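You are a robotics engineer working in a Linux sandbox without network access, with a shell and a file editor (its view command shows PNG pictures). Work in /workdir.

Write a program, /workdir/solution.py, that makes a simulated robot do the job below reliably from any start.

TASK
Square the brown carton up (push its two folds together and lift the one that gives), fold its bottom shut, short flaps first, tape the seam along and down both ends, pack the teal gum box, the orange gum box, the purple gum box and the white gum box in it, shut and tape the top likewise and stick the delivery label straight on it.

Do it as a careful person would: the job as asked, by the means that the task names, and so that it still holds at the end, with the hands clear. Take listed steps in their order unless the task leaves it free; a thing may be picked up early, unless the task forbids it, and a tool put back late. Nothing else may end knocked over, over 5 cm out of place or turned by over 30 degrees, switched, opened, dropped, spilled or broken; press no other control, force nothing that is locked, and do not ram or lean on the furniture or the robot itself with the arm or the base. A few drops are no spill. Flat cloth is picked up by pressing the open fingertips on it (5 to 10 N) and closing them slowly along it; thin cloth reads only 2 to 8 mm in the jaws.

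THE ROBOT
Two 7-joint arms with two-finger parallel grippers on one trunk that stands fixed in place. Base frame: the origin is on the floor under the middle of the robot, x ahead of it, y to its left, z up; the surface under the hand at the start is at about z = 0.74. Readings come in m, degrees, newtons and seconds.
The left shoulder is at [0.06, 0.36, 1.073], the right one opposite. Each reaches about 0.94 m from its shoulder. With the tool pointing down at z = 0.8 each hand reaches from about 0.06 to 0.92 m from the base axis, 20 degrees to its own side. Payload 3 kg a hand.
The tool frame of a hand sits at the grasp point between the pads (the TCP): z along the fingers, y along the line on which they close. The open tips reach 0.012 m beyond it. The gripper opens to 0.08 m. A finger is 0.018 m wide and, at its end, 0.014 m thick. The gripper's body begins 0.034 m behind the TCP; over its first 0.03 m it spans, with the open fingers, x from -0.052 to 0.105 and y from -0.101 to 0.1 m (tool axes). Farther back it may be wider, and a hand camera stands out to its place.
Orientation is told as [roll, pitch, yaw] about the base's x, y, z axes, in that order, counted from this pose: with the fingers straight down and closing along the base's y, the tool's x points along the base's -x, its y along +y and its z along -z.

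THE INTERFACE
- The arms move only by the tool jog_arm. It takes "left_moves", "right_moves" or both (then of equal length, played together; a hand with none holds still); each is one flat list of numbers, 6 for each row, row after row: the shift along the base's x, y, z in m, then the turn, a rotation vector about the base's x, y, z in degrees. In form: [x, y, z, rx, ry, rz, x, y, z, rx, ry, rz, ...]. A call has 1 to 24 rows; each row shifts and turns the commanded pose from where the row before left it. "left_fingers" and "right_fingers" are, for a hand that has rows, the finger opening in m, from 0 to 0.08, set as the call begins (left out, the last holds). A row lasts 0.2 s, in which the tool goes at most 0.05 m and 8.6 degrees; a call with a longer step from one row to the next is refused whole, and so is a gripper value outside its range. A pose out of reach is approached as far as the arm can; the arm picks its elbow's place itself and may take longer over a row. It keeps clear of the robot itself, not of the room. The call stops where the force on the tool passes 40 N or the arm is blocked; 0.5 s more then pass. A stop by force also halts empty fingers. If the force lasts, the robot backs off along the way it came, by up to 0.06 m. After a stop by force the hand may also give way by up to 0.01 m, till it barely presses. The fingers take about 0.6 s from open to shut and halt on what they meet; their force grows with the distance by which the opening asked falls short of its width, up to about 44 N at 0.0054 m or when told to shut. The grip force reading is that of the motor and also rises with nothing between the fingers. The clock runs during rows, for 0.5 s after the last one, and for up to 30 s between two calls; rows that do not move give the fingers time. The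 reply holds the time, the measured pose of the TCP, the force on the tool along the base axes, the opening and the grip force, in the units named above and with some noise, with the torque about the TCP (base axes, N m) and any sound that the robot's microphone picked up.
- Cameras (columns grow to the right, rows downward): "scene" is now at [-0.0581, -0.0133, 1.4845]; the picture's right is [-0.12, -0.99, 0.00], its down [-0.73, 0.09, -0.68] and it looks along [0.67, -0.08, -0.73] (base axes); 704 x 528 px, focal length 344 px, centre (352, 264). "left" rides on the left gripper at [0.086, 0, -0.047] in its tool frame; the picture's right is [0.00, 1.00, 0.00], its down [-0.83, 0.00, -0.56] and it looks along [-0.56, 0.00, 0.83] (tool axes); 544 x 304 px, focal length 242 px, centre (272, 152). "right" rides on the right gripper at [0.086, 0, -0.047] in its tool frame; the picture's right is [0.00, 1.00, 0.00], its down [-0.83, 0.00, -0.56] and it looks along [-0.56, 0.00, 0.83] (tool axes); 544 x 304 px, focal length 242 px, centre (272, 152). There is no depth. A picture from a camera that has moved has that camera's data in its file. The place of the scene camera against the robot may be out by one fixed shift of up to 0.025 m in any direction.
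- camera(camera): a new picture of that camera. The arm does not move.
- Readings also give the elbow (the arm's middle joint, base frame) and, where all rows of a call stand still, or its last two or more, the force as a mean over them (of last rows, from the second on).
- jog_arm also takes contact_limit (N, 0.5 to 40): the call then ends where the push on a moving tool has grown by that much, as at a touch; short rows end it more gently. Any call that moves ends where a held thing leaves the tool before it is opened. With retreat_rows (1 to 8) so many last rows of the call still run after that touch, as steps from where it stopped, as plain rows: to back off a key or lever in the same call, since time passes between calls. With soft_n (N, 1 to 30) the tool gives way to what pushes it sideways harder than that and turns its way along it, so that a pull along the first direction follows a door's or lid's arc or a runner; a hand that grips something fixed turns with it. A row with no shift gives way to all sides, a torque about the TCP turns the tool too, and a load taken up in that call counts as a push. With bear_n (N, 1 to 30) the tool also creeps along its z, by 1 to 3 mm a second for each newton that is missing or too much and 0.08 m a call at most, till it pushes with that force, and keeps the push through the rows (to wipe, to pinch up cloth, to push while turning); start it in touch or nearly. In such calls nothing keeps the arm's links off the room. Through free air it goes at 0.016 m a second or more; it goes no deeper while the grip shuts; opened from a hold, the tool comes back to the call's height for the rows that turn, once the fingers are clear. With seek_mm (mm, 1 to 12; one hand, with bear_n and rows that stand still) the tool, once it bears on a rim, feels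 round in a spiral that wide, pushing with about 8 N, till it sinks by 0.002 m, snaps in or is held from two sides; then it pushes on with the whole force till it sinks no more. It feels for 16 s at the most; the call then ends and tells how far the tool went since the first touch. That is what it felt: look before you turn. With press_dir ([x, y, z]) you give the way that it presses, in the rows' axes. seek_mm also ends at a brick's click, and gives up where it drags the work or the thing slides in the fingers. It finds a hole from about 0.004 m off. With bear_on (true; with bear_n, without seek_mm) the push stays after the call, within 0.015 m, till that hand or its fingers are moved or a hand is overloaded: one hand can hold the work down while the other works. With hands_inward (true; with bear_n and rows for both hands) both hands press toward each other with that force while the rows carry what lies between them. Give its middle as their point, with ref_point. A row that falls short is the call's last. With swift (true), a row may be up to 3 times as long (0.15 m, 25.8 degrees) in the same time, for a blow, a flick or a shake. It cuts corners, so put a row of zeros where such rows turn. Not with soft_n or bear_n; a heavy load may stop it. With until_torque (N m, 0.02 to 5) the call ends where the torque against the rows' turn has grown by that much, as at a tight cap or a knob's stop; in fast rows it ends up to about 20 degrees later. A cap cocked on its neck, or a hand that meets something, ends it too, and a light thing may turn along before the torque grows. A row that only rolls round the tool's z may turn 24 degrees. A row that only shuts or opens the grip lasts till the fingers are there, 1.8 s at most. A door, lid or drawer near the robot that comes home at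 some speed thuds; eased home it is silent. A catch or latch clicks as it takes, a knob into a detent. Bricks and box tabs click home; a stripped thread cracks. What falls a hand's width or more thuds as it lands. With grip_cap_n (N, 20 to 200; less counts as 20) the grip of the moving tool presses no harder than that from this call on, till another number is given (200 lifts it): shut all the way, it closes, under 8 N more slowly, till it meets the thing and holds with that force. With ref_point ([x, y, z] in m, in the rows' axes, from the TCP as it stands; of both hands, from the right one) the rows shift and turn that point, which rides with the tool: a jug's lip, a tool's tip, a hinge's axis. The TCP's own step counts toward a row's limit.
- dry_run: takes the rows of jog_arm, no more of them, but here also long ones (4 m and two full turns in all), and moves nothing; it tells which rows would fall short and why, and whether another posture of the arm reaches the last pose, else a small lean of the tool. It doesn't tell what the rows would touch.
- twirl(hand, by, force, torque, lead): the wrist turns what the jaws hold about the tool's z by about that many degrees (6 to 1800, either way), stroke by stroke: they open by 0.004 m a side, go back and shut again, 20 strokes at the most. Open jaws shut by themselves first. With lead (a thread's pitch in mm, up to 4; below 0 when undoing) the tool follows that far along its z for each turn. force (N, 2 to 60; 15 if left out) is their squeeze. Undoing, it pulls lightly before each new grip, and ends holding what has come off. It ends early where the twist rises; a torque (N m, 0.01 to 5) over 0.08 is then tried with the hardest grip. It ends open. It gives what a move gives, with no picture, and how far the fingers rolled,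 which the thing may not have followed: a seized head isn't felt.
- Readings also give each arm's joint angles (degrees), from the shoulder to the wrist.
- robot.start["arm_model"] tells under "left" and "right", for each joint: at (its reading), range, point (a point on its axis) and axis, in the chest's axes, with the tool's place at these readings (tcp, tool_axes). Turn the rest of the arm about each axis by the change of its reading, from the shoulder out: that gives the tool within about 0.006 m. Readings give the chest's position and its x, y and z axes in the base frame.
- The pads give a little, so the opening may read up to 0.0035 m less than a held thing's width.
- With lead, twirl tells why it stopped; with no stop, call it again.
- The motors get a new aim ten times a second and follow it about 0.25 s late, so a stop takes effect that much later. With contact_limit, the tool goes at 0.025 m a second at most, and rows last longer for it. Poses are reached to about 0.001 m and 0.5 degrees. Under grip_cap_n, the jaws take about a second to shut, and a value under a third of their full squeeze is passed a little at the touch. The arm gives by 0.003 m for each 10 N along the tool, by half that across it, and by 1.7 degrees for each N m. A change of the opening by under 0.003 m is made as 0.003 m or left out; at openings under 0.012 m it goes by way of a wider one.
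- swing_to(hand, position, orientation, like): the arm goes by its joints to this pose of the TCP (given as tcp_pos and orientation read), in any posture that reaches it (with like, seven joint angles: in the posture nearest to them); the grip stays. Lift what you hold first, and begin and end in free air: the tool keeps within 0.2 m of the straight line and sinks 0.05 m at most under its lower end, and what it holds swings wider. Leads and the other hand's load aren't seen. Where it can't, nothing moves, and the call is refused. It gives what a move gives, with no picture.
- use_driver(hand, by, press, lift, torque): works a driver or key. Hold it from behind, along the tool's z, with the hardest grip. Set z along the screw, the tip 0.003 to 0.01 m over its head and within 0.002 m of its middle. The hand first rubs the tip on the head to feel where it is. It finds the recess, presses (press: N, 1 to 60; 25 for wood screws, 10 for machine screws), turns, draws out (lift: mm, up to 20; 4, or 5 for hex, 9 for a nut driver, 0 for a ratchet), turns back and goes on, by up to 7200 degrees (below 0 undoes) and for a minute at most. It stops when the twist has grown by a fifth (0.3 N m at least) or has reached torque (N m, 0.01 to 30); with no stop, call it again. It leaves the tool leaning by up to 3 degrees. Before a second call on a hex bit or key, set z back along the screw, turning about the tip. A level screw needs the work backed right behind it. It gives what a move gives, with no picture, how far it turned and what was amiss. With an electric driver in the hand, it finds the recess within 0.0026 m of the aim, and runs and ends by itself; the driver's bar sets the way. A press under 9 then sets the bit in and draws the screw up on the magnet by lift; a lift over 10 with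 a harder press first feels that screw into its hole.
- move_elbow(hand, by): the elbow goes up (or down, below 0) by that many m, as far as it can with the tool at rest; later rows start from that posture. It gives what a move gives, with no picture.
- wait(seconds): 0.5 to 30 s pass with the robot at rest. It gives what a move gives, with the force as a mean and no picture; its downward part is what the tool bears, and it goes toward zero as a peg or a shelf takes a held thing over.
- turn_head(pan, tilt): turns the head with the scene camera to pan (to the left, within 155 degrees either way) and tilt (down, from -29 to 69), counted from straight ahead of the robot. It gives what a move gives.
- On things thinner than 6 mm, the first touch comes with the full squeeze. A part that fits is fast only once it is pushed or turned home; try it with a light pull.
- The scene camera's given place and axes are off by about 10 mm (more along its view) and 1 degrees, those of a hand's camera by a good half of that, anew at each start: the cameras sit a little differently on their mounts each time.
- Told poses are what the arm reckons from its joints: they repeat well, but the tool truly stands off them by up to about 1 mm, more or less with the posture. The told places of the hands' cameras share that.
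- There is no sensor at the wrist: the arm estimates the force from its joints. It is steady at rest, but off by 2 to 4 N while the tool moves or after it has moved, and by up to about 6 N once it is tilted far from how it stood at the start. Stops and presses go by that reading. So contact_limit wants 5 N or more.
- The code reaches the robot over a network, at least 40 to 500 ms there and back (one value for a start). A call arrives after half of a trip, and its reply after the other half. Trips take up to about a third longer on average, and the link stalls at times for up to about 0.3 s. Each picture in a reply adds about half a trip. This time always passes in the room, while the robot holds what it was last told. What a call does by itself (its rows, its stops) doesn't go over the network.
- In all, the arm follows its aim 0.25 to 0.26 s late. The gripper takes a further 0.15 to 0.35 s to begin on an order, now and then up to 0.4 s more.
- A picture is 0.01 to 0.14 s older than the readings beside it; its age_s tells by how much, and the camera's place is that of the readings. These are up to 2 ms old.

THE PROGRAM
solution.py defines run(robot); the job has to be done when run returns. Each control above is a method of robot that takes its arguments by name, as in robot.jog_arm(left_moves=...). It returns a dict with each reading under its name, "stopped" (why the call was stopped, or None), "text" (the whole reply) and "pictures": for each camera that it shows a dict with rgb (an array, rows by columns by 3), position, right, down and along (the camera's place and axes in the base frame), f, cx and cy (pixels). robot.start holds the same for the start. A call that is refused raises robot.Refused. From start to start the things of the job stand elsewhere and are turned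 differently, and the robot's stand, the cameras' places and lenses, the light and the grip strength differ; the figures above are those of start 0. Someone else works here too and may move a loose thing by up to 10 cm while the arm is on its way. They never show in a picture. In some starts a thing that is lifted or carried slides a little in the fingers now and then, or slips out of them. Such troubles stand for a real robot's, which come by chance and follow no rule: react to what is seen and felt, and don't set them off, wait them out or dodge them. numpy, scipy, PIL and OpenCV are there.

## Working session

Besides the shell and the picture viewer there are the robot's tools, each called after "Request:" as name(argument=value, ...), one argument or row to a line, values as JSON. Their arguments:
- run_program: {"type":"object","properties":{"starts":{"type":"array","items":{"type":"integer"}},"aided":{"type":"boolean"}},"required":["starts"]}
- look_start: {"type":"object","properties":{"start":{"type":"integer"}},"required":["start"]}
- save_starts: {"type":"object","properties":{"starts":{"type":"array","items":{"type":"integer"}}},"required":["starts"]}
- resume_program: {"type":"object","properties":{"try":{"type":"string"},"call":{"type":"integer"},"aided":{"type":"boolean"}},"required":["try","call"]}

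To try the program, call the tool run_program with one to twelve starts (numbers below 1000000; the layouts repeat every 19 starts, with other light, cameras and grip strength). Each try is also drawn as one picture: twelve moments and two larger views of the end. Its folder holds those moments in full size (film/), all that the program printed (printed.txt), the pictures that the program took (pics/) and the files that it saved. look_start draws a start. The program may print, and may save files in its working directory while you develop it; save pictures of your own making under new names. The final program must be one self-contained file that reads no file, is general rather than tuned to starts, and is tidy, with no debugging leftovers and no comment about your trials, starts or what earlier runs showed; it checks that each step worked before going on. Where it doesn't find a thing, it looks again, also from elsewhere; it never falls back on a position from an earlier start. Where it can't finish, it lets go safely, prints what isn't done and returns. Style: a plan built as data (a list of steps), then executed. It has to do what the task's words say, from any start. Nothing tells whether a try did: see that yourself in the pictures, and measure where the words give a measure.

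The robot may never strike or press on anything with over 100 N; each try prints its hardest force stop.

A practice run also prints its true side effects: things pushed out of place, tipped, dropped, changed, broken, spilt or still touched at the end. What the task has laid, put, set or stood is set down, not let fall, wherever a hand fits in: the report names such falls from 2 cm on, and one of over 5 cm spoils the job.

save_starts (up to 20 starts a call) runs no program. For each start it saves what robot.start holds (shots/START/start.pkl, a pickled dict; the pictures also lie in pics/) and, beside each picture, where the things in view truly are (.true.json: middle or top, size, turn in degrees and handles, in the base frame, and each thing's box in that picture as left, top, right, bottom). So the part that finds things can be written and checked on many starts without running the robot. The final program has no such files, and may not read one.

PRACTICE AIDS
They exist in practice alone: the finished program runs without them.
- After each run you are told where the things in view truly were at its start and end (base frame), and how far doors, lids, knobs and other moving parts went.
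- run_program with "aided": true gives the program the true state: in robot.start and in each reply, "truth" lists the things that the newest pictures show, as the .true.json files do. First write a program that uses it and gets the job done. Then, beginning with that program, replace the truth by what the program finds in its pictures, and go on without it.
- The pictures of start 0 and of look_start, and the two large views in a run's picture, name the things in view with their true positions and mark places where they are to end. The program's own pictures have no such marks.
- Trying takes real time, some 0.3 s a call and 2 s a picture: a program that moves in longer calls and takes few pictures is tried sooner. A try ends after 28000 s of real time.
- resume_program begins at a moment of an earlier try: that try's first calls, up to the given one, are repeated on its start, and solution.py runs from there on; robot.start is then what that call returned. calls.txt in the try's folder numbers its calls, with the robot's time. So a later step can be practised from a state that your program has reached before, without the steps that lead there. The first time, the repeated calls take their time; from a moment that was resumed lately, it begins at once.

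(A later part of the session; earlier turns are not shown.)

```bash
cd /workdir; cat src/p4_job.py
```

```text
# ---------------------------------------------------------------- what is known of the bench

COLOURS = ('teal', 'orange', 'purple', 'white')
SLOTS = np.array([on_table(0.46, y) for y in (0.59, 0.49, 0.39, 0.29)] + [on_table(0.36, 0.26)])
OPENING_PLACE = vec(0.47, 0.0, -90)
AJAR = {f'{angle} degrees open': angle for angle in range(9, 72, 7)}
STAGES = {
    'flat': flat_carton(),
    **{name: ajar_carton(angle) for name, angle in AJAR.items()},
    'square': carton(tilt=rot(X, 90)),
    'standing': carton(),
    'short flaps in': carton((90, 0)),
    'bottom shut': carton((90, 50)),
    'bottom taped': carton((90, 90)),
    'on end': carton((90, 90), tilt=rot(Y, 90)),
    'open': carton((0, 0), (90, 90), 93),
    'spread': carton((0, -55), (90, 90), 93),
    'top short flaps in': carton((58, -55), (90, 90), 93),
    'top shut': carton((88, 47), (90, 90), 93),
    'sealed': carton((90, 90), (90, 90), 93),
}
HALVES = {'left': on_table(0.63, 0.10), 'right': on_table(0.63, -0.28)}
# Each hand searches its half of the bench with the camera at (ahead, outwards, up) from the middle of that half,
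# aimed at (ahead, outwards), and with the fingers turned inwards by an angle.
LOOKOUTS = (((-0.23, 0.04, 0.34), (0, 0), 0), ((-0.11, 0.02, 0.4), (0, 0), 0),
            ((-0.05, 0.22, 0.38), (0, 0), 90), ((0.01, 0.08, 0.38), (0, 0), 135),
            ((-0.13, 0.34, 0.4), (-0.1, 0.22), 70), ((-0.2, 0.36, 0.42), (-0.08, 0.36), 0),
            ((-0.27, 0.2, 0.4), (-0.17, 0.14), 10))


class Job:
    """The robot, and where the things were last seen."""

    def __init__(self, robot):
        self.rig = Rig(robot)
        self.stage, self.carton = 'flat', None
        self.boxes, self.packed, self.carried = {}, {}, None
        self.gun_home, self.gun_away = None, False
        self.label = self.ground = None
        self.work = vec(0.53, 0.0, 5)
        self.views, self.viewed_at = [], None

    def scan(self):
        """Pictures of the bench from one lookout after the other; yields all that were taken so far."""
        views, hands = [], self.rig.free_hands()
        self.rig.go_home()
        for eye, target, yaw in LOOKOUTS:
            self.rig.fly({hand: camera_pose(*(HALVES[hand] + vec(1, SIDE[hand], 1) * p for p in (eye, (*target, 0))),
                                            -yaw * SIDE[hand]) for hand in hands})
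            views = views + [self.rig.look(hand) for hand in hands]
            yield views

    def seek(self, what, find, views=()):
        """Find a thing in these pictures, or else in new ones from more and more places."""
        found = find(views) if views else None
        if found is None:
            found = next((found for found in map(find, self.scan()) if found is not None), None)
            self.rig.go_home()
        if found is None:
            raise Trouble(f'the {what} is not to be seen')
        return found

    def watch(self):
        """The pictures of the free hands from their home poses; new ones if anything has moved since."""
        self.rig.go_home()
        if self.viewed_at != self.rig.moves:
            self.views, self.viewed_at = [self.rig.look(hand) for hand in self.rig.free_hands()], self.rig.moves
        return self.views

    def sight(self, *stages):
        """Find the carton, and tell which of these stages it is at."""
        self.stage, self.carton = self.seek('carton', partial(find_carton, stages, self.carton), self.watch())
        return self.stage

    def room_at(self, points):
        cells = (points - GRID[0, 0])[:, :2] / CELL
        return ndimage.map_coordinates(self.ground, cells.T, order=1, mode='nearest')

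    def other_boxes(self, colour=None):
        return [box for name, box in self.boxes.items() if name != colour]

    def obstacles(self, but=None):
        """Places and sizes of the loose things that a hand has to stay clear of."""
        things = self.other_boxes(but) + [(self.label, (0.08, 0.05, LABEL_HEIGHT))]
        if self.stage != 'flat':
            things.append((self.carton, 2 * abs(STAGES[self.stage].points).max(0) * (1, 1, 0.5) + BOARD))
        return things

    def seek_box(self, colour, views=()):
        def taken(spot):
            return (self.ground is not None and self.room_at(spot[None])[0] < -0.03
                    or any(np.hypot(*(spot - place)[:2]) < 0.03 for place, _ in self.other_boxes(colour)))

        self.boxes[colour] = self.seek(colour + ' gum box', partial(find_box, colour=colour, skip=taken), views)

    def check_box(self, colour, hand):
        """Make sure that the hand's camera shows the box where it should be; if not, search for it."""
        found = refind_box([self.rig.look(hand)], self.boxes[colour])
        if found is None:
            self.rig.climb(hand)
            self.seek_box(colour)
            raise Trouble(f'the {colour} gum box was not where it should be')
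        self.boxes[colour] = found


def find_carton(stages, expected, views):
    """The stage and place that fit best, searched ever farther from the expected place."""
    fits = []
    for area, enough in (((expected, 0.024, 10, 0.008), 0.42), ((expected, 0.12, 20, 0.012), 0.38),
                         ((vec(0.55, 0, 0), 0.24, 180, 0.012), 0.35)):
        fits += [(stage, *STAGES[stage].search(views[-4:], *area)) for stage in stages]
        stage, place, match = max(fits, key=itemgetter(2))
        if match > (0.35 if stage == 'flat' else enough):
            return stage, place
    return None


def find_flat_carton(views):
    place, match = STAGES['flat'].search(views[-4:], vec(0.62, -0.12, 0), 0.24, 180, 0.012)
    return place if match > 0.36 else None


def survey(job):
    rig = job.rig
    views = next(views for views in job.scan() if len(views) == 8)
    rig.mounts = calibrate(views)
    job.carton = job.seek('carton', find_flat_carton, views[:4])
    job.gun_home, _ = job.seek('tape gun', find_gun, views)
    job.label = job.seek('label', find_label, views)
    for colour in COLOURS:
        job.seek_box(colour, views)
    job.work[0] = np.clip(job.label[0] - 0.235, 0.515, 0.53)
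    gun = vec(*placed(GUN_MIDDLE, job.gun_home)[:2], job.gun_home[2]), GUN_SIZE
    job.ground = standing_ground(views, [gun, *job.boxes.values()], job.label)


# ---------------------------------------------------------------- taking and setting down

HAND = np.vstack([patch((-0.02, 0.02), (-0.1, 0.1), -0.034), patch((-0.052, -0.03), (-0.016, 0.016), -0.046),
                  patch((0.075, 0.107), (-0.016, 0.016), -0.05), patch((-0.045, 0.045), (-0.1, 0.1), -0.1)])
FINGER = np.vstack([patch((-0.009, 0.009), (0, 0.014), 0.012), patch((-0.01, 0.01), (0, 0.026), -0.022)])


def room_around(job, points, things):
    """How far these points stay from the things and from all that stands at the back of the bench."""
    apart, above = job.room_at(points), points[:, 2] - TABLE - 0.08
    gaps = [np.where(apart > 0, np.maximum(apart, above), (above + 2.5 * apart) / 2)]
    for place, size in things:
        gaps.append((abs(unplaced(points, place)) - np.multiply(size, (0.5, 0.5, 1))).max(1))
    return np.min(gaps)


def clearance(job, pose, opening, things):
    finger = FINGER + Y * opening / 2
    return room_around(job, np.vstack([HAND, finger, finger * (1, -1, 1)]) @ pose[1].T + pose[0], things)


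def roomiest(job, strokes, things):
    """The hand and the stroke of its fingertips that leave the most room."""
    options = []
    for hand, stroke in product(HANDS, strokes):
        if all(within_reach(hand, pose) for pose in stroke) and stroke[-1][0][0] > 0.38:
            start, end = (clearance(job, pose, 0.012, things) for pose in stroke)
            options.append((3 * min(start, 0.01) + min(end, 0.1) + 0.01 * SIDE[hand] * stroke[0][0][1], hand, stroke))
    if not options:
        raise Trouble('no hand can get at the thing')
    return max(options, key=itemgetter(0))[1:]


def draw_out(job, place, size, things, ways=range(90, 271, 45)):
    """Slide a thing that leaves the hand no room into the open, pressing on the trailing part of its top."""
    strokes = []
    for way in ways:
        behind = 1 / max(abs(heading(way - place[2])[:2]) / np.multiply(size[:2], 0.5)) - 0.01
        pose = at(placed(Z * size[2], place) - heading(way) * behind, lean(heading(way), 25), x=-0.009)
        strokes.append([pose, shifted(pose, heading(way) * 0.08)])
    job.rig.slide(*roomiest(job, strokes, things), 7, 0.012)


def descend_and_grip(rig, hand, pose, width=None):
    rig.move({hand: raised(pose, 0.06)})
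    if rig.move({hand: pose}, 0.005, touch=12):
        raise Trouble('the fingers met something on the way down')
    rig.grip(hand, 0.0)
    if not rig.holds(hand, width):
        rig.grip(hand, 0.08 if rig.holds(hand) else 0.012)
        raise Trouble('the grip is not as wide as it should be')


def set_down(rig, hand, pose, width, opening):
    rig.move({hand: raised(pose, 0.03)}, 0.03)
    if not rig.holds(hand, width):
        raise Trouble('the load has left the fingers')
    rig.move({hand: pose}, 0.005, touch=10)
    rig.grip(hand, opening)


# ---------------------------------------------------------------- gum boxes

Grasp = namedtuple('Grasp', 'cost room hand pose width slot')
BOX_LENGTH, BOX_WIDTH, BOX_HEIGHT = BOX_RESTS[0]


def gape(width):
    return min(0.08, width + 0.022)


def grasps(job, colour):
    """The ways to take a box and set it on a free slot, each with a cost that is lower the safer it is."""
    place, size = job.boxes[colour]
    free = [slot for slot in SLOTS
            if all(np.hypot(*(slot - other)[:2]) > 0.085 for other, _ in job.other_boxes(colour))]
    for hand, quarter, tilt in product(HANDS, range(4), (0, 15, 25)):
        width = size[1 - quarter % 2]
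        pose = placed(Z * (size[2] - 0.001), place), lean(-heading(place[2] + 90 * quarter), tilt)
        ends = [(slot + Z * size[2], lean(Y * SIDE[hand], tilt)) for slot in free]
        ends = [end for end in ends if within_reach(hand, end) and within_reach(hand, raised(end, 0.13))]
        if ends and within_reach(hand, pose) and within_reach(hand, raised(pose, 0.13)):
            room = min(clearance(job, pose, gape(width), job.obstacles(colour)), 0.012)
            cost = (-1000 * room + abs(tilt) / 15 + 3 * (width > 0.06) + (hand == 'right')
                    + abs(tilt_and_yaw(hand, pose[1])[1] + 30 * SIDE[hand]) / 90)
            yield Grasp(cost, room, hand, pose, width, ends[0])


def best_grasp(job, colour):
    return min(grasps(job, colour), key=itemgetter(0), default=Grasp(np.inf, 0, *[None] * 4))


def pick_box(job, colour, hand, pose, width):
    """Look at a box again from just above it, and grip it."""
    before = job.boxes[colour][0]
    job.rig.hover(hand, drawn_back(pose, 0.13), gape(width))
    job.check_box(colour, hand)
    now = job.boxes[colour][0]
    pose = turned(pose, on_table(*before[:2]), rot(Z, now[2] - before[2]), on_table(*now[:2]))
    descend_and_grip(job.rig, hand, pose, width)


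def lay_flat(job, colour):
    """Push a box that stands on a narrow side over, near its top."""
    rig, (place, size) = job.rig, job.boxes[colour]
    strokes = [[at(placed(vec(0, way * s, size[2] - 0.006), place), down(place[2] + 90 * facing)) for s in (-0.04, 0.02)]
               for way, facing in product((1, -1), repeat=2)]
    hand, (start, end) = roomiest(job, strokes, job.obstacles(colour))
    rig.hover(hand, raised(start, 0.06), 0.012)
    if not rig.move({hand: start}, 0.005, touch=12):
        rig.move({hand: end}, 0.006)
    rig.climb(hand)


def in_slot(job, colour):
    place, size = job.boxes[colour]
    return size == BOX_RESTS[0] and np.hypot(*(SLOTS[:, :2] - place[:2]).T).min() < 0.03


def park(job, colour):
    """Bring a box a step nearer to lying flat on a slot."""
    rig, (place, size), grasp = job.rig, job.boxes[colour], best_grasp(job, colour)
    if grasp.room < 0.006:
        draw_out(job, place, size, job.obstacles(colour))
        job.seek_box(colour)
    elif size != BOX_RESTS[0]:
        lay_flat(job, colour)
        job.seek_box(colour)
    else:
        hand, height = grasp.hand, 0.1 if job.stage == 'flat' else 0.19
        pick_box(job, colour, hand, grasp.pose, grasp.width)
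        rig.rise([hand], height)
        rig.fly({hand: raised(grasp.slot, height)})
        turn = bearing(grasp.slot[1][:, 1]) - bearing(grasp.pose[1][:, 1])
        job.boxes[colour] = vec(*grasp.slot[0][:2], place[2] + turn), size
        try:
            set_down(rig, hand, grasp.slot, grasp.width, gape(grasp.width))
        finally:
            rig.move({hand: drawn_back(grasp.slot, 0.13)}, rest=1)
            job.check_box(colour, hand)
        rig.climb(hand)


def loose_boxes(job):
    return [colour for colour in job.boxes if not in_slot(job, colour)]


def clear_bench(job):
    """Set the boxes aside, the easiest first."""
    for _ in range(2 * len(COLOURS)):
        if loose_boxes(job):
            park(job, min(loose_boxes(job), key=lambda colour: best_grasp(job, colour).cost))


def lower_stack(job):
    """The end of the carton that holds fewer boxes, and the height of its top."""
    count, end = min((list(job.packed.values()).count(end), end) for end in (-1, 1))
    return end, 2 * BOARD + count * BOX_HEIGHT


def pack(job, colour):
    """Carry a box in from the side and lay it on the lower of the two stacks in the carton."""
    rig = job.rig
    clear_bench(job)
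    middle, along, across = bearings(job.carton)
    end, level = lower_stack(job)
    place, _ = job.boxes[colour]
    pick_box(job, colour, 'left', (placed(Z * (BOX_HEIGHT + 0.002), place), down(wrap(place[2] + 45, 180) - 45)), BOX_WIDTH)
    job.carried = colour
    pose = middle + along * end * 0.04 + Z * max(0.0665, level + BOX_HEIGHT + 0.002), frame(-Z, -along * end)
    over = at_height(pose, 0.21)
    rig.rise(['left'], 0.1)
    rig.fly({'left': shifted(over, across * 0.2)})
    rig.move({'left': over}, rest=1)
    set_down(rig, 'left', pose, BOX_WIDTH, BOX_WIDTH + 0.008)
    rig.climb('left')


def find_inside(job, colour, views):
    """The end of the carton at which the pictures show this box in it, or None."""
    for spot in blobs(views, colour, lower_stack(job)[1] + BOX_HEIGHT, BOX_WIDTH):
        along, across, _ = unplaced(spot, job.carton)
        if abs(along) < 0.08 and abs(across) < 0.055:
            return 1 if along > 0 else -1
    return None


def is_packed(job, colour):
    job.sight('spread')
    if colour != job.carried:
        return False
    end = find_inside(job, colour, job.views)
    if end is None:
        middle = on_table(*job.carton[:2])
        job.rig.fly({'right': ASIDE['right'], 'left': camera_pose(middle + Z * 0.36, middle, job.carton[2])})
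        end = find_inside(job, colour, [job.rig.look('left')])
    if end is None:
        job.seek_box(colour)
    else:
        job.packed[colour] = end
        del job.boxes[colour]
    job.carried = None
    return end is not None
```

```bash
cd /workdir; sed -n 1,290p src/p5_steps.py
```

```text
# ---------------------------------------------------------------- moving the carton

def carton_is(job, stage, *earlier, place=None):
    """Whether the carton is at this stage rather than at an earlier one, and near a place if one is given."""
    return job.sight(stage, *earlier) == stage and (place is None or close_to(job.carton, place, 0.02, 6))


def drag(job, spot, twist, goal):
    """Press the open fingers on a spot of the carton and slide it to `goal`."""
    start = job.carton
    change = vec(*(goal - start)[:2], wrap(goal[2] - start[2]))
    twist += 180 * (abs(wrap(start[2] + change[2] / 2 + twist - 58)) > 90)
    places = [start + change * (f, f, max(0, 2 * f - 1)) for f in np.arange(13) / 12]
    job.rig.slide('right', [at(placed(spot, place), down(place[2] + twist)) for place in places], 12, 0.08)
    job.carton = goal


def centre_flat(job):
    drag(job, vec(0.0625, 0, 0.009), 90, OPENING_PLACE)


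def square_up(job):
    """Squeeze the two folds together, lift the right one and lead it past the upright, as the creases spring back."""
    rig = job.rig
    middle, along, _ = bearings(job.carton)
    start = max(2, AJAR.get(job.stage, 0) - 7)

    def left(x, z, tilt=32):
        return at(middle + along * x + Z * z, lean(-along, tilt), x=-0.009)

    def right(angle, bite, out=0.0, up=0.0):
        """The right fingertips `bite` within the arc that the fold runs on."""
        fold = along * (0.093 + out) + Z * (0.0046 + up) + (0.125 - bite) * (along * cos(angle) + Z * sin(angle))
        return at(middle + fold, lean(along, 15), x=-0.009)

    def both(angles, out=0.0, up=0.0):
        knots = (40, 50, 60, 70)
        return {'left': [left(-0.089 - out, np.interp(angle, knots, (0.0054, 0.0078, 0.0096, 0.011)) + up,
                              np.interp(angle, knots, (12, 20, 27, 32))) for angle in angles],
                'right': [right(angle, np.interp(angle, (40, 50), (0.003, 0.002)), out - 0.001, up) for angle in angles]}

    rig.fly({hand: path[0] for hand, path in both([start], 0.021, 0.145).items()}, 0.05)
    if job.stage in AJAR:       # press its top down to a known height, at which the stiff creases keep it
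        rig.move({'right': [right(start + 12, 0, -0.02, 0.03), right(start + 12, 0, -0.02), right(start, 0, -0.02, 0.002),
                            right(start, 0, -0.02, 0.03)]}, 0.008)
    rig.move(both([start], 0.021, 0.033))
    rig.move(both([start], 0.021), 0.005)
    rig.move(both([start]), 0.004)
    for angles, step in (((8, 14, 20), 0.005), ((30, 40, 50, 60, 70), 0.008)):
        if start < angles[-1]:
            rig.move(both([angle for angle in angles if angle > start]), step)
    rig.move({'right': [right(76, 0.004), right(82, 0.007)]}, 0.008)
    if rig.support('right') < 7:
        rig.move({'right': [right(angle, 0) for angle in (70, 55, 40)]}, 0.008)
        raise Trouble('the fold has slipped off the fingertips')
    rig.move({'left': [left(-0.102, 0.016), left(-0.125, 0.06), left(-0.22, 0.1)]}, 0.02)
    rig.move({'right': [right(angle, np.interp(angle, (90, 130), (0.006, 0.002)))
                        for angle in (90, 100, 110, 120, 128, 134)]}, 0.008, rest=2)
    rig.dwell(6)
    rig.move({'right': [right(angle, 0.002) for angle in range(130, 85, -10)]}, 0.008, rest=2)
    rig.move({'right': right(90, -0.05)}, 0.01)
    rig.move({'left': left(-0.22, 0.25), 'right': right(90, -0.12)})


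def roll_over(rig, axis, half, start, goal, yaw, tilt, first=0, lift=0.0, roll=90):
    """Hug two opposite walls at the point `start`, roll the carton about axis and set that point at `goal`.

    The wrists lean out by `tilt`, with the cameras on the inner side for a roll and else on the outer side.
    """
    squeeze, camera = -0.004, -1 if roll else 1

    def hands(gap, done, height=0.0):
        turn = rot(Z, yaw * done) @ rot(axis, roll * done - first)
        return each(lambda side: turned(
            at(start + axis * side * (half + gap), lean(axis * side * camera, tilt * camera), x=-0.009 * camera),
            start, turn, start + (goal - start) * done + Z * height))

    rig.fly(hands(0.04, 0, 0.12), 0.04)
    rig.move(hands(0.025, 0), 0.02)
    rig.move(hands(squeeze, 0), 0.005, rest=2)
    swing = [hands(squeeze, f, 0.015 + lift * sin(180 * f)) for f in np.arange(13) / 12]
    rig.move({hand: [poses[hand] for poses in swing] for hand in HANDS}, 0.02, 8)
    rig.move(hands(squeeze, 1), 0.005, rest=2)
    rig.move(hands(0.026, 1), 0.01)
    rig.move(hands(0.046, 1, 0.1))
    back = rot(rot(Z, yaw) @ axis, first - roll)
    rig.move({hand: (point + Z * 0.04, back @ axes) for hand, (point, axes) in rig.aim.items()})


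def stand_up(job):
    """Roll the squared carton onto its top flaps, so that its bottom is up."""
    middle, along, _ = bearings(job.carton)
    yaw = wrap(OPENING_PLACE[2] - job.carton[2])
    job.carton = OPENING_PLACE
    roll_over(job.rig, -along, 0.099, middle + Z * 0.0665, on_table(*OPENING_PLACE[:2]) + Z * 0.1115, yaw, 60, 35, 0.03)


def turn_lengthwise(job):
    """Carry the carton by a long flap to the work place, with its seam pointing away from the robot."""
    rig = job.rig
    start = vec(*job.carton[:2], wrap(job.carton[2] - 45, 180) + 45)

    def pose(place, height=0.0):
        return placed(vec(0, HALF_WIDTH, ON_LEGS + 0.045 + height), place), frame(-Z, heading(place[2]))

    rig.fly({'left': pose(start, 0.08), 'right': ASIDE['right']}, 0.04)
    rig.move({'left': pose(start)}, 0.01)
    rig.grip('left', 0.0)
    job.carton = job.work
    rig.move({'left': pose(start, 0.02)}, 0.01)
    rig.move({'left': flight('left', pose(start, 0.02), pose(job.work, 0.02))})
    rig.move({'left': pose(job.work)}, 0.006, rest=2)
    rig.grip('left', 0.04)
    rig.rise(['left'], 0.08)


def tip_over(job, grip, goal, first, lift):
    """Roll the carton away from the robot onto the work place; grip and goal are (ahead, up) from its middle."""
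    start = vec(*job.carton[:2], wrap(job.carton[2], 180))
    job.carton = job.work
    roll_over(job.rig, heading(start[2] + 90), 0.0665, placed(vec(grip[0], 0, grip[1]), start),
              placed(vec(goal[0], 0, goal[1]), job.work), job.work[2] - start[2], 64, first, lift)


def centre_carton(job, height):
    """Hug the upright carton by the walls that face the arms and bring it back to the work place."""
    for _ in range(2):
        if not close_to(job.carton, job.work, 0.025, 7):
            grip, yaw = Z * (height - 0.03), wrap(job.carton[2], 180)
            start = placed(grip, job.carton)
            if abs(yaw) > 50:
                job.carton, axis, half = vec(0.5, 0, 40 * np.sign(yaw)), heading(yaw) * np.sign(yaw), 0.099
            else:
                job.carton, axis, half = job.work, heading(yaw + 90), 0.0665
            roll_over(job.rig, axis, half, start, placed(grip, job.carton), job.carton[2] - yaw, 15, roll=0)
            job.sight(job.stage)


# ---------------------------------------------------------------- flaps

def flap_point(place, out, reach, crease, angle, radius, off):
    """A point `radius` from the crease of a flap that is folded in by `angle`, and `off` outside it."""
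    return (on_table(*place[:2]) + out * reach + Z * crease + radius * (Z * cos(angle) - out * sin(angle))
            + off * (out * cos(angle) + Z * sin(angle)))


def fold_short(job, height, ends, cameras, sway, angle):
    """Push both short flaps in with the inner fingers and hold them there, so that they stay down."""
    rig = job.rig

    def pose(side, angle, gap=0.0):
        out, camera = ends * side, cameras[side]
        tilt = np.interp(angle, (135, 153), (12, 0))
        axes = rot(np.cross(camera, Z), sway) @ frame(-Z * cos(tilt) - out * sin(tilt), camera)
        radius = np.interp(angle, (15, 75, 90, 153), (0.045, 0.038, 0.024, 0.03))
        point = flap_point(job.carton, out, HALF_LENGTH + gap, height - BOARD, angle, radius, 0.002)
        return at(point, axes, y=-np.sign(axes[:, 1] @ out) * (0.054 if angle < 78 else 0.04))

    angles = [*range(0, angle - 4, 15), angle]
    rig.fly(each(lambda side: raised(pose(side, 0, 0.025), 0.06)), 0.08)
    rig.move(each(lambda side: pose(side, 0, 0.025)), 0.015)
    rig.move(each(lambda side: [pose(side, a) for a in angles]), 0.008, rest=2)
    rig.dwell(7)
    rig.move(each(lambda side: [pose(side, a) for a in angles[-2:4:-1]]), 0.006)
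    rig.move(each(lambda side: raised(pose(side, 60), 0.03)), 0.01)
    rig.rise(HANDS, 0.07)


def fold_bottom_short(job):
    left_end = heading(wrap(job.carton[2] - 90, 180) + 90)
    near_side = np.cross(Z, left_end)
    fold_short(job, ON_LEGS, left_end, {1: near_side, -1: near_side}, 14, 153)


def fold_top_short(job):
    _, along, across = bearings(job.carton)
    fold_short(job, UPRIGHT, along, {1: across, -1: -across}, 0, 106)


def long_flap_pose(place, height, side, angle, gap=0.0):
    """A hand that bears from outside on the long flap on its side, which is folded in by `angle`."""
    out = heading(place[2] + 90) * side
    tilt = np.interp(angle, (-75, 0), (65, 40))
    radius = np.interp(angle, (15, 45, 60, 75), (0.045, 0.042, 0.03, 0.028))
    point = flap_point(place, out, HALF_WIDTH + gap, height, angle, radius, 0.002)
    return at(point, lean(out, tilt), x=-0.009 if angle < 90 - tilt else 0.009)


def release_long(rig, pose):
    rig.dwell(7)
    rig.move(each(lambda side: [pose(side, 75), pose(side, 60), pose(side, 40, 0.01)]), 0.008)
    rig.rise(HANDS, 0.1)


def fold_bottom_long(job):
    rig, pose = job.rig, partial(long_flap_pose, job.carton, ON_LEGS)
    rig.fly(each(lambda side: raised(pose(side, 0, 0.04), 0.09)), 0.05)
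    rig.move(each(lambda side: pose(side, 0, 0.02)), 0.015)
    rig.move(each(lambda side: [pose(side, angle) for angle in (*range(0, 80, 15), 92)]), 0.008, rest=2)
    release_long(rig, pose)


def fold_top_long(job):
    """The left hand holds the short flaps down until the right long flap lies on them, then folds its own."""
    rig, pose = job.rig, partial(long_flap_pose, job.carton, UPRIGHT)
    middle, _, across = bearings(job.carton)
    hold = at(middle + across * 0.04 + Z * UPRIGHT, lean(across, 5))
    angles = (*range(-75, 80, 15), 96)
    rig.fly({'right': raised(pose(-1, -75, 0.05), 0.12)}, 0.06)
    rig.fly({'left': raised(hold, 0.1)}, 0.08)
    rig.move({'left': raised(hold, 0.045), 'right': pose(-1, -75, 0.05)}, 0.02)
    rig.move({'right': pose(-1, -75)}, 0.015)
    rig.move({'left': raised(hold, -0.006)}, 0.008, rest=2)
    rig.move({'right': [pose(-1, angle) for angle in angles]}, 0.008, rest=2)
    rig.move({'left': raised(hold, 0.1)})
    rig.fly({'left': raised(pose(1, -75, 0.05), 0.12)}, 0.06)
    rig.move({'left': [pose(1, -75, 0.05), pose(1, -75)]}, 0.02)
    rig.move({'left': [pose(1, angle) for angle in angles]}, 0.008, rest=2)
    release_long(rig, pose)


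def spread_flaps(job):
    """Bend the long flaps outwards, to make room for the hand."""
    rig = job.rig

    def pose(side, angle, gap=0.0):
        out = heading(job.carton[2] + 90) * side
        return at(flap_point(job.carton, out, HALF_WIDTH, UPRIGHT, -angle, 0.045, -0.002 - gap), lean(out, 22), x=0.009)

    rig.fly(each(lambda side: raised(pose(side, 0, 0.016), 0.07)), 0.05)
    rig.move(each(lambda side: pose(side, 0, 0.016)), 0.015)
    rig.move(each(lambda side: [pose(side, angle) for angle in (*range(0, 95, 15), 100)]), 0.008, rest=2)
    rig.dwell(5)
    rig.move(each(lambda side: [pose(side, angle) for angle in (80, 60, 40)]), 0.01)
    rig.rise(HANDS, 0.1)


# ---------------------------------------------------------------- tape

GRIP = 0.012                                        # along the gun, as near to its head as the fingers fit
ROLLER = (GUN_ROLLER - X * GRIP) * (-1, 1, 1)       # in the frame of the hand that holds the gun
TURNING_PLACE = vec(0.51, -0.25, -60)


def gun_grasp(place, grip=GRIP, turn=0):
    return placed(vec(grip, 0, GUN_SIZE[2] / 2), place), down(place[2] + turn)


def gun_from_above(job, place, upside_down=False, turn=0):
    """The exact place of the gun, or None if it does not lie about there and that way up."""
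    job.rig.fly({'right': at_height(gun_grasp(place, 0.12 if turn else 0, turn), CRUISE), 'left': HOME['left']}, 0.06)
    match, place, _ = fit_gun([job.rig.look('right')], place, upside_down, 0.02)
    return place if match > 0.6 else None


def turn_gun_over(rig):
    """Pass the gun to the left hand, which takes it from its other side and lays it down."""
    giver = vec(0.55, -0.3, TABLE + 0.32), frame(Y, Z)
    taker = giver[0] - Z * 0.025, frame(-Y, Z)
    rig.rise(['right'], 0.2)
    rig.fly({'right': giver})
    rig.fly({'left': drawn_back(taker, 0.08)}, 0.06)
    rig.move({'left': taker}, 0.01, rest=1)
    rig.grip('left', 0.0)
    if not rig.holds('left', HANDLE):
        raise Trouble('the left hand has not got the gun')
    rig.grip('right', 0.06)
    rig.move({'right': drawn_back(giver, 0.1)}, 0.02)
    rig.fly({'right': (vec(0.4, -0.62, 1.12), down(0))})
    rig.fly({'left': raised(gun_grasp(TURNING_PLACE, 0), 0.2)})
    set_down(rig, 'left', gun_grasp(TURNING_PLACE, 0), HANDLE, 0.06)
    rig.climb('left')


def carry_gun(job, place, pose, goal):
    """Carry the gun low if its way is clear, and else over everything."""
    outline = (placed(patch((-0.11, 0.2), (-0.08, 0.08), 0), place) - pose[0]) @ pose[1]
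    low_way = flight('right', raised(pose, 0.05), raised(goal, 0.05))[:-1]
    room = min(room_around(job, outline @ axes.T + point, job.obstacles()) for point, axes in low_way)
    height = 0.05 if room > 0 else 0.27
    job.rig.move({'right': raised(pose, height)}, 0.03)
    job.rig.fly({'right': raised(goal, height)})
    set_down(job.rig, 'right', goal, HANDLE, 0.06)
    job.rig.climb('right')


def shift_gun(job, place, upside_down):
    """Bring the gun a step nearer to lying in its place, the right side up."""
    goal, grip = (TURNING_PLACE, -0.025) if upside_down else (job.gun_home, GRIP)
    turns = [turn for turn in (0, 180)
```

```bash
cd /workdir; sed -n 290,560p src/p5_steps.py; cat src/p6_plan.py; cat dev/build.py; cat dev/dbg.py
```

```text
    turns = [turn for turn in (0, 180)
             if all(within_reach('right', gun_grasp(spot, grip, turn)) for spot in (place, goal))
             and clearance(job, gun_grasp(place, grip, turn), 0.06, job.obstacles()) > 0.006]
    if not turns:
        roll = placed(GUN_ROLL * (1, -1 if upside_down else 1, 1), place)
        way = bearing(on_table(0.5, -0.35) - roll)
        draw_out(job, vec(*roll[:2], 0), (0.03, 0.03, GUN_SIZE[2]), job.obstacles(), (way - 30, way, way + 30))
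        return
    place = gun_from_above(job, place, upside_down, turns[0])
    if place is not None:
        pose = raised(gun_grasp(place, grip, turns[0]), -0.004 * upside_down)
        descend_and_grip(job.rig, 'right', pose, HANDLE)
        if upside_down and not turns[0]:
            turn_gun_over(job.rig)
        else:
            carry_gun(job, place, pose, gun_grasp(goal, grip, turns[0]))


def lay_gun_flat(job, middle, way):
    """Take the gun as it stands or leans, and set it down aslant on the open bench, so that it sinks on a side."""
    rig, yaw, handle_up = job.rig, bearing(way), way[2] < -0.3
    grip = middle - way * 0.03 * handle_up - Z * 0.006
    grip[2] = max(grip[2], TABLE + 0.022)
    poses = {turn: (grip, rot(heading(yaw + 90), 15 if handle_up else -25) @ down(yaw + turn)) for turn in (0, 180)}
    turns = [turn for turn, pose in poses.items() if within_reach('right', pose)]
    if not turns:
        draw_out(job, vec(*middle[:2], 0), (0.02, 0.02, middle[2] - TABLE + 0.01), job.obstacles())
        return
    turn = max(turns, key=lambda turn: min(clearance(job, poses[turn], 0.08, job.obstacles()), 0.01))
    point, axes = gun_grasp(TURNING_PLACE, 0, turn)
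    aslant = point + Z * 0.025, rot(heading(TURNING_PLACE[2]), -40) @ axes
    rig.hover('right', raised(poses[turn], 0.1), 0.08)
    descend_and_grip(rig, 'right', poses[turn])
    rig.rise(['right'], 0.24, 0.02)
    rig.fly({'right': raised(aslant, 0.26)})
    rig.move({'right': raised(aslant, 0.15)}, 0.02)
    rig.move({'right': aslant}, 0.005, touch=8)
    rig.grip('right', 0.08)
    rig.move({'right': drawn_back(rig.aim['right'], 0.12)}, 0.015)
    rig.climb('right')


def recover_gun(job):
    """Look for the gun and move it, until it lies in its place."""
    for _ in range(8):
        for views in job.scan():
            found = find_gun(views)
            if found:
                break
        job.rig.go_home()
        if found is None:
            lay_gun_flat(job, *job.seek('tape gun', find_handle, views))
        elif found[1] or not close_to(found[0], job.gun_home, 0.02, 10):
            shift_gun(job, *found)
        else:
            job.gun_away = False
            return
    raise Trouble('the tape gun is not back in its place')


def gun_rest(job):
    """Where the gun is held just off the bench, clear of the things at the back."""
    return shifted(gun_grasp(job.gun_home), Z * 0.07 - X * 0.12)


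def take_gun(job):
    """Grip the gun and raise it upright with its nose on the bench; lifted level, it would sag in the fingers."""
    place = gun_from_above(job, job.gun_home)
    if place is None:
        job.gun_home, job.gun_away = job.seek('tape gun', find_gun)
        raise Trouble('the tape gun was not where it should be')
    descend_and_grip(job.rig, 'right', gun_grasp(place), HANDLE)
    job.gun_away = True
    nose, path = placed(GUN_NOSE, place), []
    for f in np.arange(1, 13) / 12:
        yaw = wrap(job.work[2] - 90 - place[2]) * f
        turn = rot(Z, yaw) @ rot(heading(place[2] + 90), 75 * f ** 1.5)
        path.append(turned(gun_grasp(place), nose, turn, nose + (on_table(0.58, -0.38) - nose) * sin(90 * f)))
    job.rig.move({'right': path}, 0.025)
    job.rig.rise(['right'], 0.06)


def return_gun(job):
    job.rig.fly({'right': gun_rest(job)}, tip=ROLLER)
    set_down(job.rig, 'right', gun_grasp(job.gun_home), HANDLE, 0.06)
    job.rig.climb('right')
    job.gun_away = gun_from_above(job, job.gun_home) is None


def lay_tape(job, height):
    """Run the gun up the far end, along the seam and down the near end, and tip it there to cut.

    On the ends the handle pries the fingers apart. The hand wrings against that, the more the weaker its grip.
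    """
    rig = job.rig
    middle, along, across = bearings(job.carton)
    top = middle + Z * (height + BOARD / 2)
    weak = np.interp(rig.reading['right_grasp_force'], (22, 36), (1, 0))

    def gun(s, z, tilt, wring=0.0):
        """The roller `s` from the middle towards the robot and `z` over the top, the handle leaning the same way."""
        point, axes = at(top - along * s + Z * z, frame(across, rot(across, -tilt) @ Z), *ROLLER)
        return point, rot(across, -wring) @ axes

    def run_gun(points, step=0.006):
        rig.move({'right': [gun(*point) for point in points]}, step, 5, rest=2)

    def twist():
        return rig.torque('right') @ across

    near_hold = at(top - along * 0.07, lean(-along, 10), x=-0.009)
    side_hold = at(top + along * 0.045 + across * 0.048, lean(across, 30), x=-0.009)
    far_hold = at(top + along * 0.075, down(job.carton[2]))
    rig.fly({'left': raised(near_hold, 0.12)}, 0.058)
    rig.move({'left': raised(near_hold, 0.06)})
    rig.move({'left': raised(near_hold, -0.005)}, 0.006, rest=2)

    rig.fly({'right': shifted(gun(-0.1, -0.02, 10), -across * 0.24)}, tip=ROLLER)
    rig.move({'right': [shifted(gun(-0.135, -0.048, 10), -across * 0.12), gun(-0.135, -0.048, 10)]}, 0.03)
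    wall = rig.feel('right', lambda s: gun(s, -0.048, 10), -0.12, -0.09, lambda: -twist(), 0.45, 140) + 0.0025
    run_gun([(wall, -0.048, 10, -0.5 - 1.5 * weak), (wall, -0.003, 10, -1.5 - 7.5 * weak),
             (wall - 0.002, -0.003, 10), (wall - 0.004, 0.026, 4), (wall + 0.016, 0.026, -4)])
    z = -rig.press('right', gun(wall + 0.016, 0, -4), -0.022, 0.01, 10, 0.003)
    run_gun([(wall + 0.049, z, -4)])
    rig.move({'left': [raised(near_hold, 0.08), shifted(near_hold, Z * 0.08 + across * 0.17)]})
    run_gun([(wall + 0.134, z, 8)], 0.01)

    rig.fly({'left': raised(side_hold, 0.05)}, 0.06)
    rig.press('left', side_hold, -0.008, 0.02, 18, 0.008)
    run_gun([(wall + 0.199, z, 5)], 0.008)
    run_gun([(wall + 0.21, z, 5), (wall + 0.222, z - 0.006, 8)], 0.004)
    run_gun([(wall + 0.222, z - 0.012, tilt) for tilt in range(12, 48, 5)])
    rig.move({'left': [raised(side_hold, 0.04), raised(far_hold, 0.04)]})
    rig.press('left', far_hold, -0.006, 0.02, 20, 0.008)
    end = -rig.feel('right', lambda s: gun(-s, z - 0.02, 47), -wall - 0.22, -wall - 0.189, twist, 0.3, 100) - 0.003
    run_gun([(end, z - 0.02, 47, 1 + 5 * weak), (end, z - 0.06, 47, 2 + 14 * weak)])
    run_gun([(end, z - 0.06, 40, 1 + 14 * weak), (end + 0.0034, z - 0.06, 32, 14 * weak)])
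    run_gun([(end + 0.025, z - 0.06, 34)])
    rig.move({'left': raised(far_hold, 0.08), 'right': shifted(gun(end + 0.03, -0.02, 25), -across * 0.125)})
    rig.fly({'left': HOME['left'], 'right': shifted(gun(0.0, -0.01, 10), -across * 0.24)})


def tape_seam(job, height):
    rig = job.rig
    if job.gun_away:
        recover_gun(job)
        job.sight(job.stage)
    centre_carton(job, height)
    take_gun(job)
    try:
        lay_tape(job, height)
    except Trouble:
        if rig.holds('right'):
            rig.rise(HANDS, 0.15, 0.02)
            rig.fly({'left': HOME['left'], 'right': shifted(rig.aim['right'], -Y * 0.25)})
        raise
    finally:
        if rig.holds('right'):
            return_gun(job)


def is_taped(job, height, stage, earlier):
    """Whether the flaps lie flat, with tape along the seam and down both ends."""
    if not carton_is(job, stage, earlier):
        return False
    middle, along, across = bearings(job.carton)
    top, yaw = middle + Z * height, job.carton[2]
    job.rig.fly({'left': camera_pose(middle + along * 0.22 + across * 0.08 + Z * 0.37, top + along * 0.1, yaw - 150),
                 'right': camera_pose(top - along * 0.24 - across * 0.14 + Z * 0.18, top - along * 0.1, yaw + 45)})
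    far, near = (job.rig.look(hand) for hand in HANDS)
    strip, down_the_end = (-0.01, 0.01), (height - 0.03, height - 0.012)
    parts = [(job.views + [far], patch((x, x + 0.04), strip, height)) for x in (-0.085, -0.02, 0.045)]
    parts += [([view], patch(x, strip, down_the_end)) for view, x in ((far, 0.1), (near, -0.1))]
    return min(coverage(views, 'tape', placed(points, job.carton)) for views, points in parts) > 0.5


# ---------------------------------------------------------------- label

ELBOW_OUT = [-31, 22, 66, 126, -104, 48, 28]     # keeps the left wrist bent while the fingers point ahead


def flat_hand(along, dip):
    """Tool axes with the fingers pointing along and `dip` downwards, one above the other."""
    return frame(along * cos(dip) - Z * sin(dip), np.cross(Z, along))


def label_station(job):
    return vec(0.52, min(-0.1, job.label[1] - 0.2), job.work[2])


def make_way(job):
    drag(job, Z * (UPRIGHT + BOARD / 2), 0, label_station(job))


def peel_label(job):
    rig = job.rig
    middle, along, _ = bearings(job.label)
    rig.fly({'right': ASIDE['right'],
             'left': camera_pose(middle - along * 0.2 + Z * 0.27, middle + Z * LABEL_HEIGHT, job.label[2])})
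    job.label = job.seek('label', find_label, [rig.look('left')])
    middle, along, _ = bearings(job.label)
    hinge = middle + along * (LABEL_TAB - 0.04) + Z * LABEL_HEIGHT
    axes = flat_hand(along, 35)
    around = at(hinge - along * 0.012 + Z * 0.008, axes, y=0.01 * np.sign(axes[2, 1]))
    pinch = at(hinge, axes, z=0.026)
    rig.fly({'left': HOME['left']})
    rig.swing('left', (vec(0.62, 0.08, 1.02), flat_hand(heading(10), 35)), ELBOW_OUT)
    rig.fly({'left': shifted(around, Z * 0.14 - along * 0.06)}, 0.02)
    rig.move({'left': shifted(around, -along * 0.04)}, 0.015)
    rig.move({'left': around}, 0.008, rest=2)
    rig.move({'left': pinch}, 0.003, jaws=0.0, rest=5)
    rig.move({'left': [shifted(pinch, Z * back / 2 - along * back) for back in (0.01, 0.03, 0.09)]}, 0.005)
    rig.rise(['left'], 0.12)


def stick_label(job):
    """Lay the label beside the seam, far end first, let go of its tab and press it on."""
    rig = job.rig
    peel_label(job)
    middle, along, across = bearings(job.carton)
    centre = middle + across * 0.033 + Z * (UPRIGHT + BOARD / 2)

    def pose(slope, height=0.0, back=0.0):
        hinge = centre + along * 0.04 + LABEL_PANEL * (Z * sin(slope) - along * cos(slope))
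        return at(hinge + Z * height, flat_hand(along, 58 - 0.44 * slope), z=0.027 + back)

    rig.fly({'left': pose(45, 0.08)})
    rig.move({'left': pose(45, 0.01)}, 0.02)
    rig.move({'left': [pose(slope) for slope in (45, 35, 25, 15, 7)] + [pose(0, 0.0005)]}, 0.005, rest=2)
    rig.move({'left': pose(0, 0.001)}, jaws=0.013, rest=4)
    rig.move({'left': pose(0, 0.001, 0.02)}, 0.005)
    rig.move({'left': pose(0, 0.05, 0.05)}, 0.01)
    press_label(job, centre)


def press_label(job, centre):
    rig, along = job.rig, heading(job.carton[2])
    spots = [at(centre + along * s, down(job.carton[2])) for s in (0.01, 0.03, -0.01, -0.03)]
    rig.fly({'left': raised(spots[0], 0.06)}, 0.018)
    for spot in spots:
        rig.move({'left': raised(spot, 0.02)}, 0.015)
        rig.press('left', spot, -0.008, 0.015, 10)
        rig.move({'left': raised(spot, 0.02)}, 0.006)
    rig.rise(['left'], 0.15)


def is_labelled(job):
    job.sight('sealed')
    for spot in blobs(job.views, 'white', UPRIGHT, 0.05):
        if (abs(unplaced(spot, job.carton)[:2]) < (HALF_LENGTH, HALF_WIDTH)).all():
            place, match = label(UPRIGHT + BOARD / 2).search(job.views, vec(*spot[:2], 0), 0.025, 90, 0.005)
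            return match > 0.5 and abs(wrap(place[2] - job.carton[2], 90)) < 8
    return False


# ---------------------------------------------------------------- the plan

Step = namedtuple('Step', 'name act done')


def reached(stage, *earlier):
    return lambda job: carton_is(job, stage, *earlier)


PLAN = [
    Step('find the things', survey, lambda job: job.ground is not None),
    Step('set the gum boxes aside', clear_bench, lambda job: not loose_boxes(job)),
    Step('draw the flat carton near', centre_flat, lambda job: carton_is(job, 'flat', place=OPENING_PLACE)),
    Step('square the carton up', square_up, reached('square', 'flat', *AJAR)),
    Step('stand it bottom up', stand_up, reached('standing', 'square')),
    Step('fold the short bottom flaps', fold_bottom_short, reached('short flaps in', 'standing')),
    Step('turn it lengthwise', turn_lengthwise, lambda job: carton_is(job, 'short flaps in', place=job.work)),
    Step('fold the long bottom flaps', fold_bottom_long, reached('bottom shut', 'short flaps in')),
    Step('tape the bottom', partial(tape_seam, height=ON_LEGS),
         lambda job: is_taped(job, ON_LEGS, 'bottom taped', 'bottom shut')),
    Step('put the tape gun back', recover_gun, lambda job: not job.gun_away),
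    Step('tip it on end', lambda job: tip_over(job, (0, 0.1115), (0, 0.099), 45, 0.04), reached('on end', 'bottom taped')),
    Step('tip it on its bottom', lambda job: tip_over(job, (-0.028, 0.099), (0, 0.0785), 55, 0.025),
         reached('open', 'on end')),
    Step('spread the long top flaps', spread_flaps, reached('spread', 'open')),
    *[Step(f'pack the {colour} gum box', partial(pack, colour=colour), partial(is_packed, colour=colour))
      for colour in COLOURS],
    Step('fold the short top flaps', fold_top_short, reached('top short flaps in', 'spread')),
    Step('fold the long top flaps', fold_top_long, reached('top shut', 'top short flaps in')),
    Step('tape the top', partial(tape_seam, height=UPRIGHT), lambda job: is_taped(job, UPRIGHT, 'sealed', 'top shut')),
    Step('put the tape gun back', recover_gun, lambda job: not job.gun_away),
    Step('make way to the label', make_way, lambda job: carton_is(job, 'sealed', place=label_station(job))),
    Step('stick the label on', stick_label, is_labelled),
]
ATTEMPTS = 6


def carry_out(job, step, troubles):
    """Do a step until its check passes; tells whether it has."""
    for attempt in range(ATTEMPTS + 1):
        try:
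            if step.done(job):
                return True
            if attempt < ATTEMPTS:
                step.act(job)
        except troubles as trouble:
            print(f'{step.name}: {trouble}')
            with suppress(*troubles):
                job.rig.let_go()
    return False


def run(robot):
    job = Job(robot)
    for number, step in enumerate(PLAN):
        if not carry_out(job, step, (Trouble, robot.Refused)):
            print('Not done:', '; '.join(later.name for later in PLAN[number:]))
            return
    print('The carton is packed, taped and labelled.')
"""build.py final | dev [first last [run_dir]] [extra.py]"""
import sys,glob,zlib,base64
src=''.join(open(f).read() for f in sorted(glob.glob('/workdir/src/p*.py')))
a=[x for x in sys.argv[1:] if not x.endswith('.py')]
if a[0]!='final':
    first,last=(int(a[1]),int(a[2])) if len(a)>1 else (0,99); res=None
    if len(a)>3:
        import pickle; raw=open('/workdir/runs/%s/state_%d.pkl'%(a[3],first),'rb').read(); res=base64.b64encode(zlib.compress(raw)).decode(); print('resume at call',pickle.loads(raw)['calls'])
    src+='\nFIRST, LAST, RESUME = %d, %d, %r\n'%(first,last,res)+open('/workdir/dev/dbg.py').read()
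    for x in sys.argv[1:]:
        if x.endswith('.py'): src+=open('/workdir/dev/'+x).read()
open('/workdir/solution.py','w').write(src); compile(src,'solution.py','exec'); print(len(src.split('\n')),'lines')


# ================= development add-on (never in the final program)
import pickle, time, traceback, zlib, base64
np.set_printoptions(precision=1, suppress=True, linewidth=200)
class DBG: calls = 0; truth = {}; tag = ''; t = 0; job = None; fmax = 0; last = []
def log(*a):
    with open('log.txt', 'a') as f: print('%d|%.0f' % (DBG.calls, DBG.t), *a, file=f)
class Spy:
    def __init__(s, r): s.r = r; s.start = r.start; s.Refused = r.Refused
    def __getattr__(s, n):
        def f(**k):
            DBG.calls += 1
            try: r = getattr(s.r, n)(**k)
            except s.Refused as e: log('REFUSED', n, str(e)[:200]); raise
            DBG.t = r.get('time', DBG.t)
            if n == 'camera':
                DBG.last = r.get('truth') or []
                for t in DBG.last:
                    o = DBG.truth.get(t['name'])
                    if o and ('gum' in t['name'] or 'gun' in t['name']) and 'centre' in t:
                        d = np.subtract(t['centre'], o['centre']) * 1e3
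                        if np.linalg.norm(d) > 3 and t['centre'][2] < .775 and o['centre'][2] < .775 and (np.linalg.norm(d) < 130 or t['tilt'] or np.hypot(*(SLOTS[:, :2] - t['centre'][:2]).T).min() > .006): log('   moved', t['name'], d, '->', t['centre'], t['yaw'], t['tilt'])
                    if 'gun' in t['name'] and t['centre'][2] > .8:
                        P, A = DBG.job.rig.pose('right'); log('   gun in hand', (np.array(t['centre']) - P) @ A * 1e3, (np.array(t['handles'][0]) - P) @ A * 1e3, t['tilt'])
                    DBG.truth[t['name']] = t
            else:
                for l in r['text'].split('\n'):
                    if 'out of reach' in l or 'sound' in l: log('  !', l[:160])
                if r.get('stopped'): log('  stop:', r['stopped'][:90])
                with open('trace.txt', 'a') as g:
                    print(DBG.calls, '%.0f' % DBG.t, n[:3], *['| %s %s F%s T%s w%.1f g%.0f j6=%d' % (h[0], np.int32(np.round(np.array(r[h + '_tcp_pos']) * 1e3)).tolist(), np.int32(np.round(r[h + '_contact_force'])).tolist(), np.round(r[h + '_wrist_torque'], 1).tolist(), r[h + '_opening'] * 1e3, r[h + '_grasp_force'], r[h + '_joint angles'][5]) for h in HANDS], file=g)
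                for h in HANDS:
                    if np.linalg.norm(r[h + '_contact_force']) > 30: log('  force', h, np.round(r[h + '_contact_force']))
            return r
        return f
_look = Rig.look
def look(s, hand):
    v = _look(s, hand)
    pic = dict(png=cv2.imencode('.png', v.rgb)[1], f=v.f, cx=v.middle[0] + .5, cy=v.middle[1] + .5, position=v.told[0], right=v.told[1][:, 0], down=v.told[1][:, 1], along=v.told[1][:, 2])
    with open('views.pkl', 'ab') as f: pickle.dump(dict(call=DBG.calls, tag=DBG.tag, pic=pic, hand=hand, tool=s.pose(hand), opening=s.opening(hand), mount=s.mounts[hand], truth=DBG.last, carton=DBG.job.carton), f)
    return v
Rig.look = look
def tline():
    s = []
    for n, t in DBG.truth.items():
        if n == 'brown carton': s.append('C%s y%s t%s' % (t.get('centre'), t.get('yaw'), t.get('tilt')))
        elif 'carton' in n and 'now' in t and (abs(t['now']) > 2): s.append('%s=%.0f' % (''.join(w[0] for w in n.split()[2:]), t['now']))
    return ' '.join(sorted(s))
_search = Shape.search
FITS = []
def search(s, views, near, reach, turn, stride=0.008):
    r = _search(s, views, near, reach, turn, stride); FITS.append((next((k for k, v in STAGES.items() if v is s), None), reach, r)); return r
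Shape.search = search
_sight = Job.sight
def sight(s, *st):
    FITS.clear()
    try: return _sight(s, *st)
    finally:
        log('   sight', *['%s%s %.2f %s' % (n, '*' * (re > .05), m, np.round(p * (1e3, 1e3, 1), 1).tolist() if n == s.stage else '') for n, re, (p, m) in FITS[:6] if n], '|', tline())
Job.sight = sight
_seek = Job.seek
def seek(s, what, find, views=()):
    m = s.rig.moves; r = _seek(s, what, find, views)
    if find is not find_handle and (what != 'carton' or s.ground is None):
        p = r[0] if isinstance(r, tuple) else r; t = next((t for n, t in DBG.truth.items() if n == what or n in ('red ' + what, 'delivery ' + what, 'brown ' + what)), None); e = ''
        if t and 'centre' in t:
            c = placed(vec(-.045, -.0186, 0), (*t['centre'][:2], t['yaw'])) if 'gun' in what else t['centre']
            e = 'err %s tilt %s' % (vec((p[0] - c[0]) * 1e3, (p[1] - c[1]) * 1e3, wrap(p[2] - t['yaw'], 90)), t.get('tilt'))
        log('   seek', what, np.round(p * (1e3, 1e3, 1)).astype(int).tolist(), e, 'SCAN' * (m != s.rig.moves), r[1] if isinstance(r, tuple) and r[1] and r[1] != BOX_RESTS[0] else '')
    return r
Job.seek = seek
_fg = find_gun
def find_gun(views):
    r = _fg(views)
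    if r and DBG.job.ground is not None: log('   gun at', np.round(r[0] * (1e3, 1e3, 1)).astype(int).tolist(), r[1], len(views))
    return r
_lgf = lay_gun_flat
def lay_gun_flat(job, middle, way):
    t = DBG.truth.get('red tape gun', {}); log('   DROP handle', np.round(middle * 1e3), np.round(way * 100), t.get('handles'), t.get('yaw'), t.get('tilt')); _lgf(job, middle, way)
_init = Job.__init__
KEYS = ('stage', 'carton', 'boxes', 'packed', 'gun', 'gun_home', 'label', 'ground', 'work')
def init(s, robot):
    _init(s, robot); DBG.job = s
    if RESUME:
        st = pickle.loads(zlib.decompress(base64.b64decode(RESUME))); s.rig.mounts = st.pop('mounts'); DBG.calls = st.pop('calls'); s.__dict__.update(st)
Job.__init__ = init
_carry = carry_out
def carry_out(job, step, troubles):
    k = PLAN0.index(step); DBG.tag = k
    st = {n: v for n, v in job.__dict__.items() if n not in ('rig', 'views', 'viewed_at')}; st.update(mounts=job.rig.mounts, calls=DBG.calls)
    pickle.dump(st, open('state_%d.pkl' % k, 'wb')); log('== %d %s' % (k, step.name))
    def act(job):
        try: step.act(job)
        except troubles as e: log('TROUBLE', e); raise
    return _carry(job, step._replace(act=act), troubles)
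PLAN0 = list(PLAN); PLAN[:] = PLAN[FIRST:LAST]
_run = run
def run(robot):
    t0 = time.process_time()
    try: _run(Spy(robot))
    except Exception: log(traceback.format_exc()); print('CRASH')
    log('END cpu %.0f' % (time.process_time() - t0))
    for n, t in DBG.truth.items():
        if 'gum' in n or 'label' in n or 'tape' in n: log('   ', n, {k: v for k, v in t.items() if k not in ('name', 'box', 'size')})
_cov = coverage
def coverage(views, colour, points):
    r = _cov(views, colour, points)
    if colour == 'tape' and len(points) < 100: DBG.cov.append(r)
    return r
DBG.cov = []
_it = is_taped
def is_taped(*a):
    DBG.cov = []; r = _it(*a)
    if DBG.cov: log('   TAPE', np.round(np.array(DBG.cov) * 100).astype(int).tolist())
    return r
```

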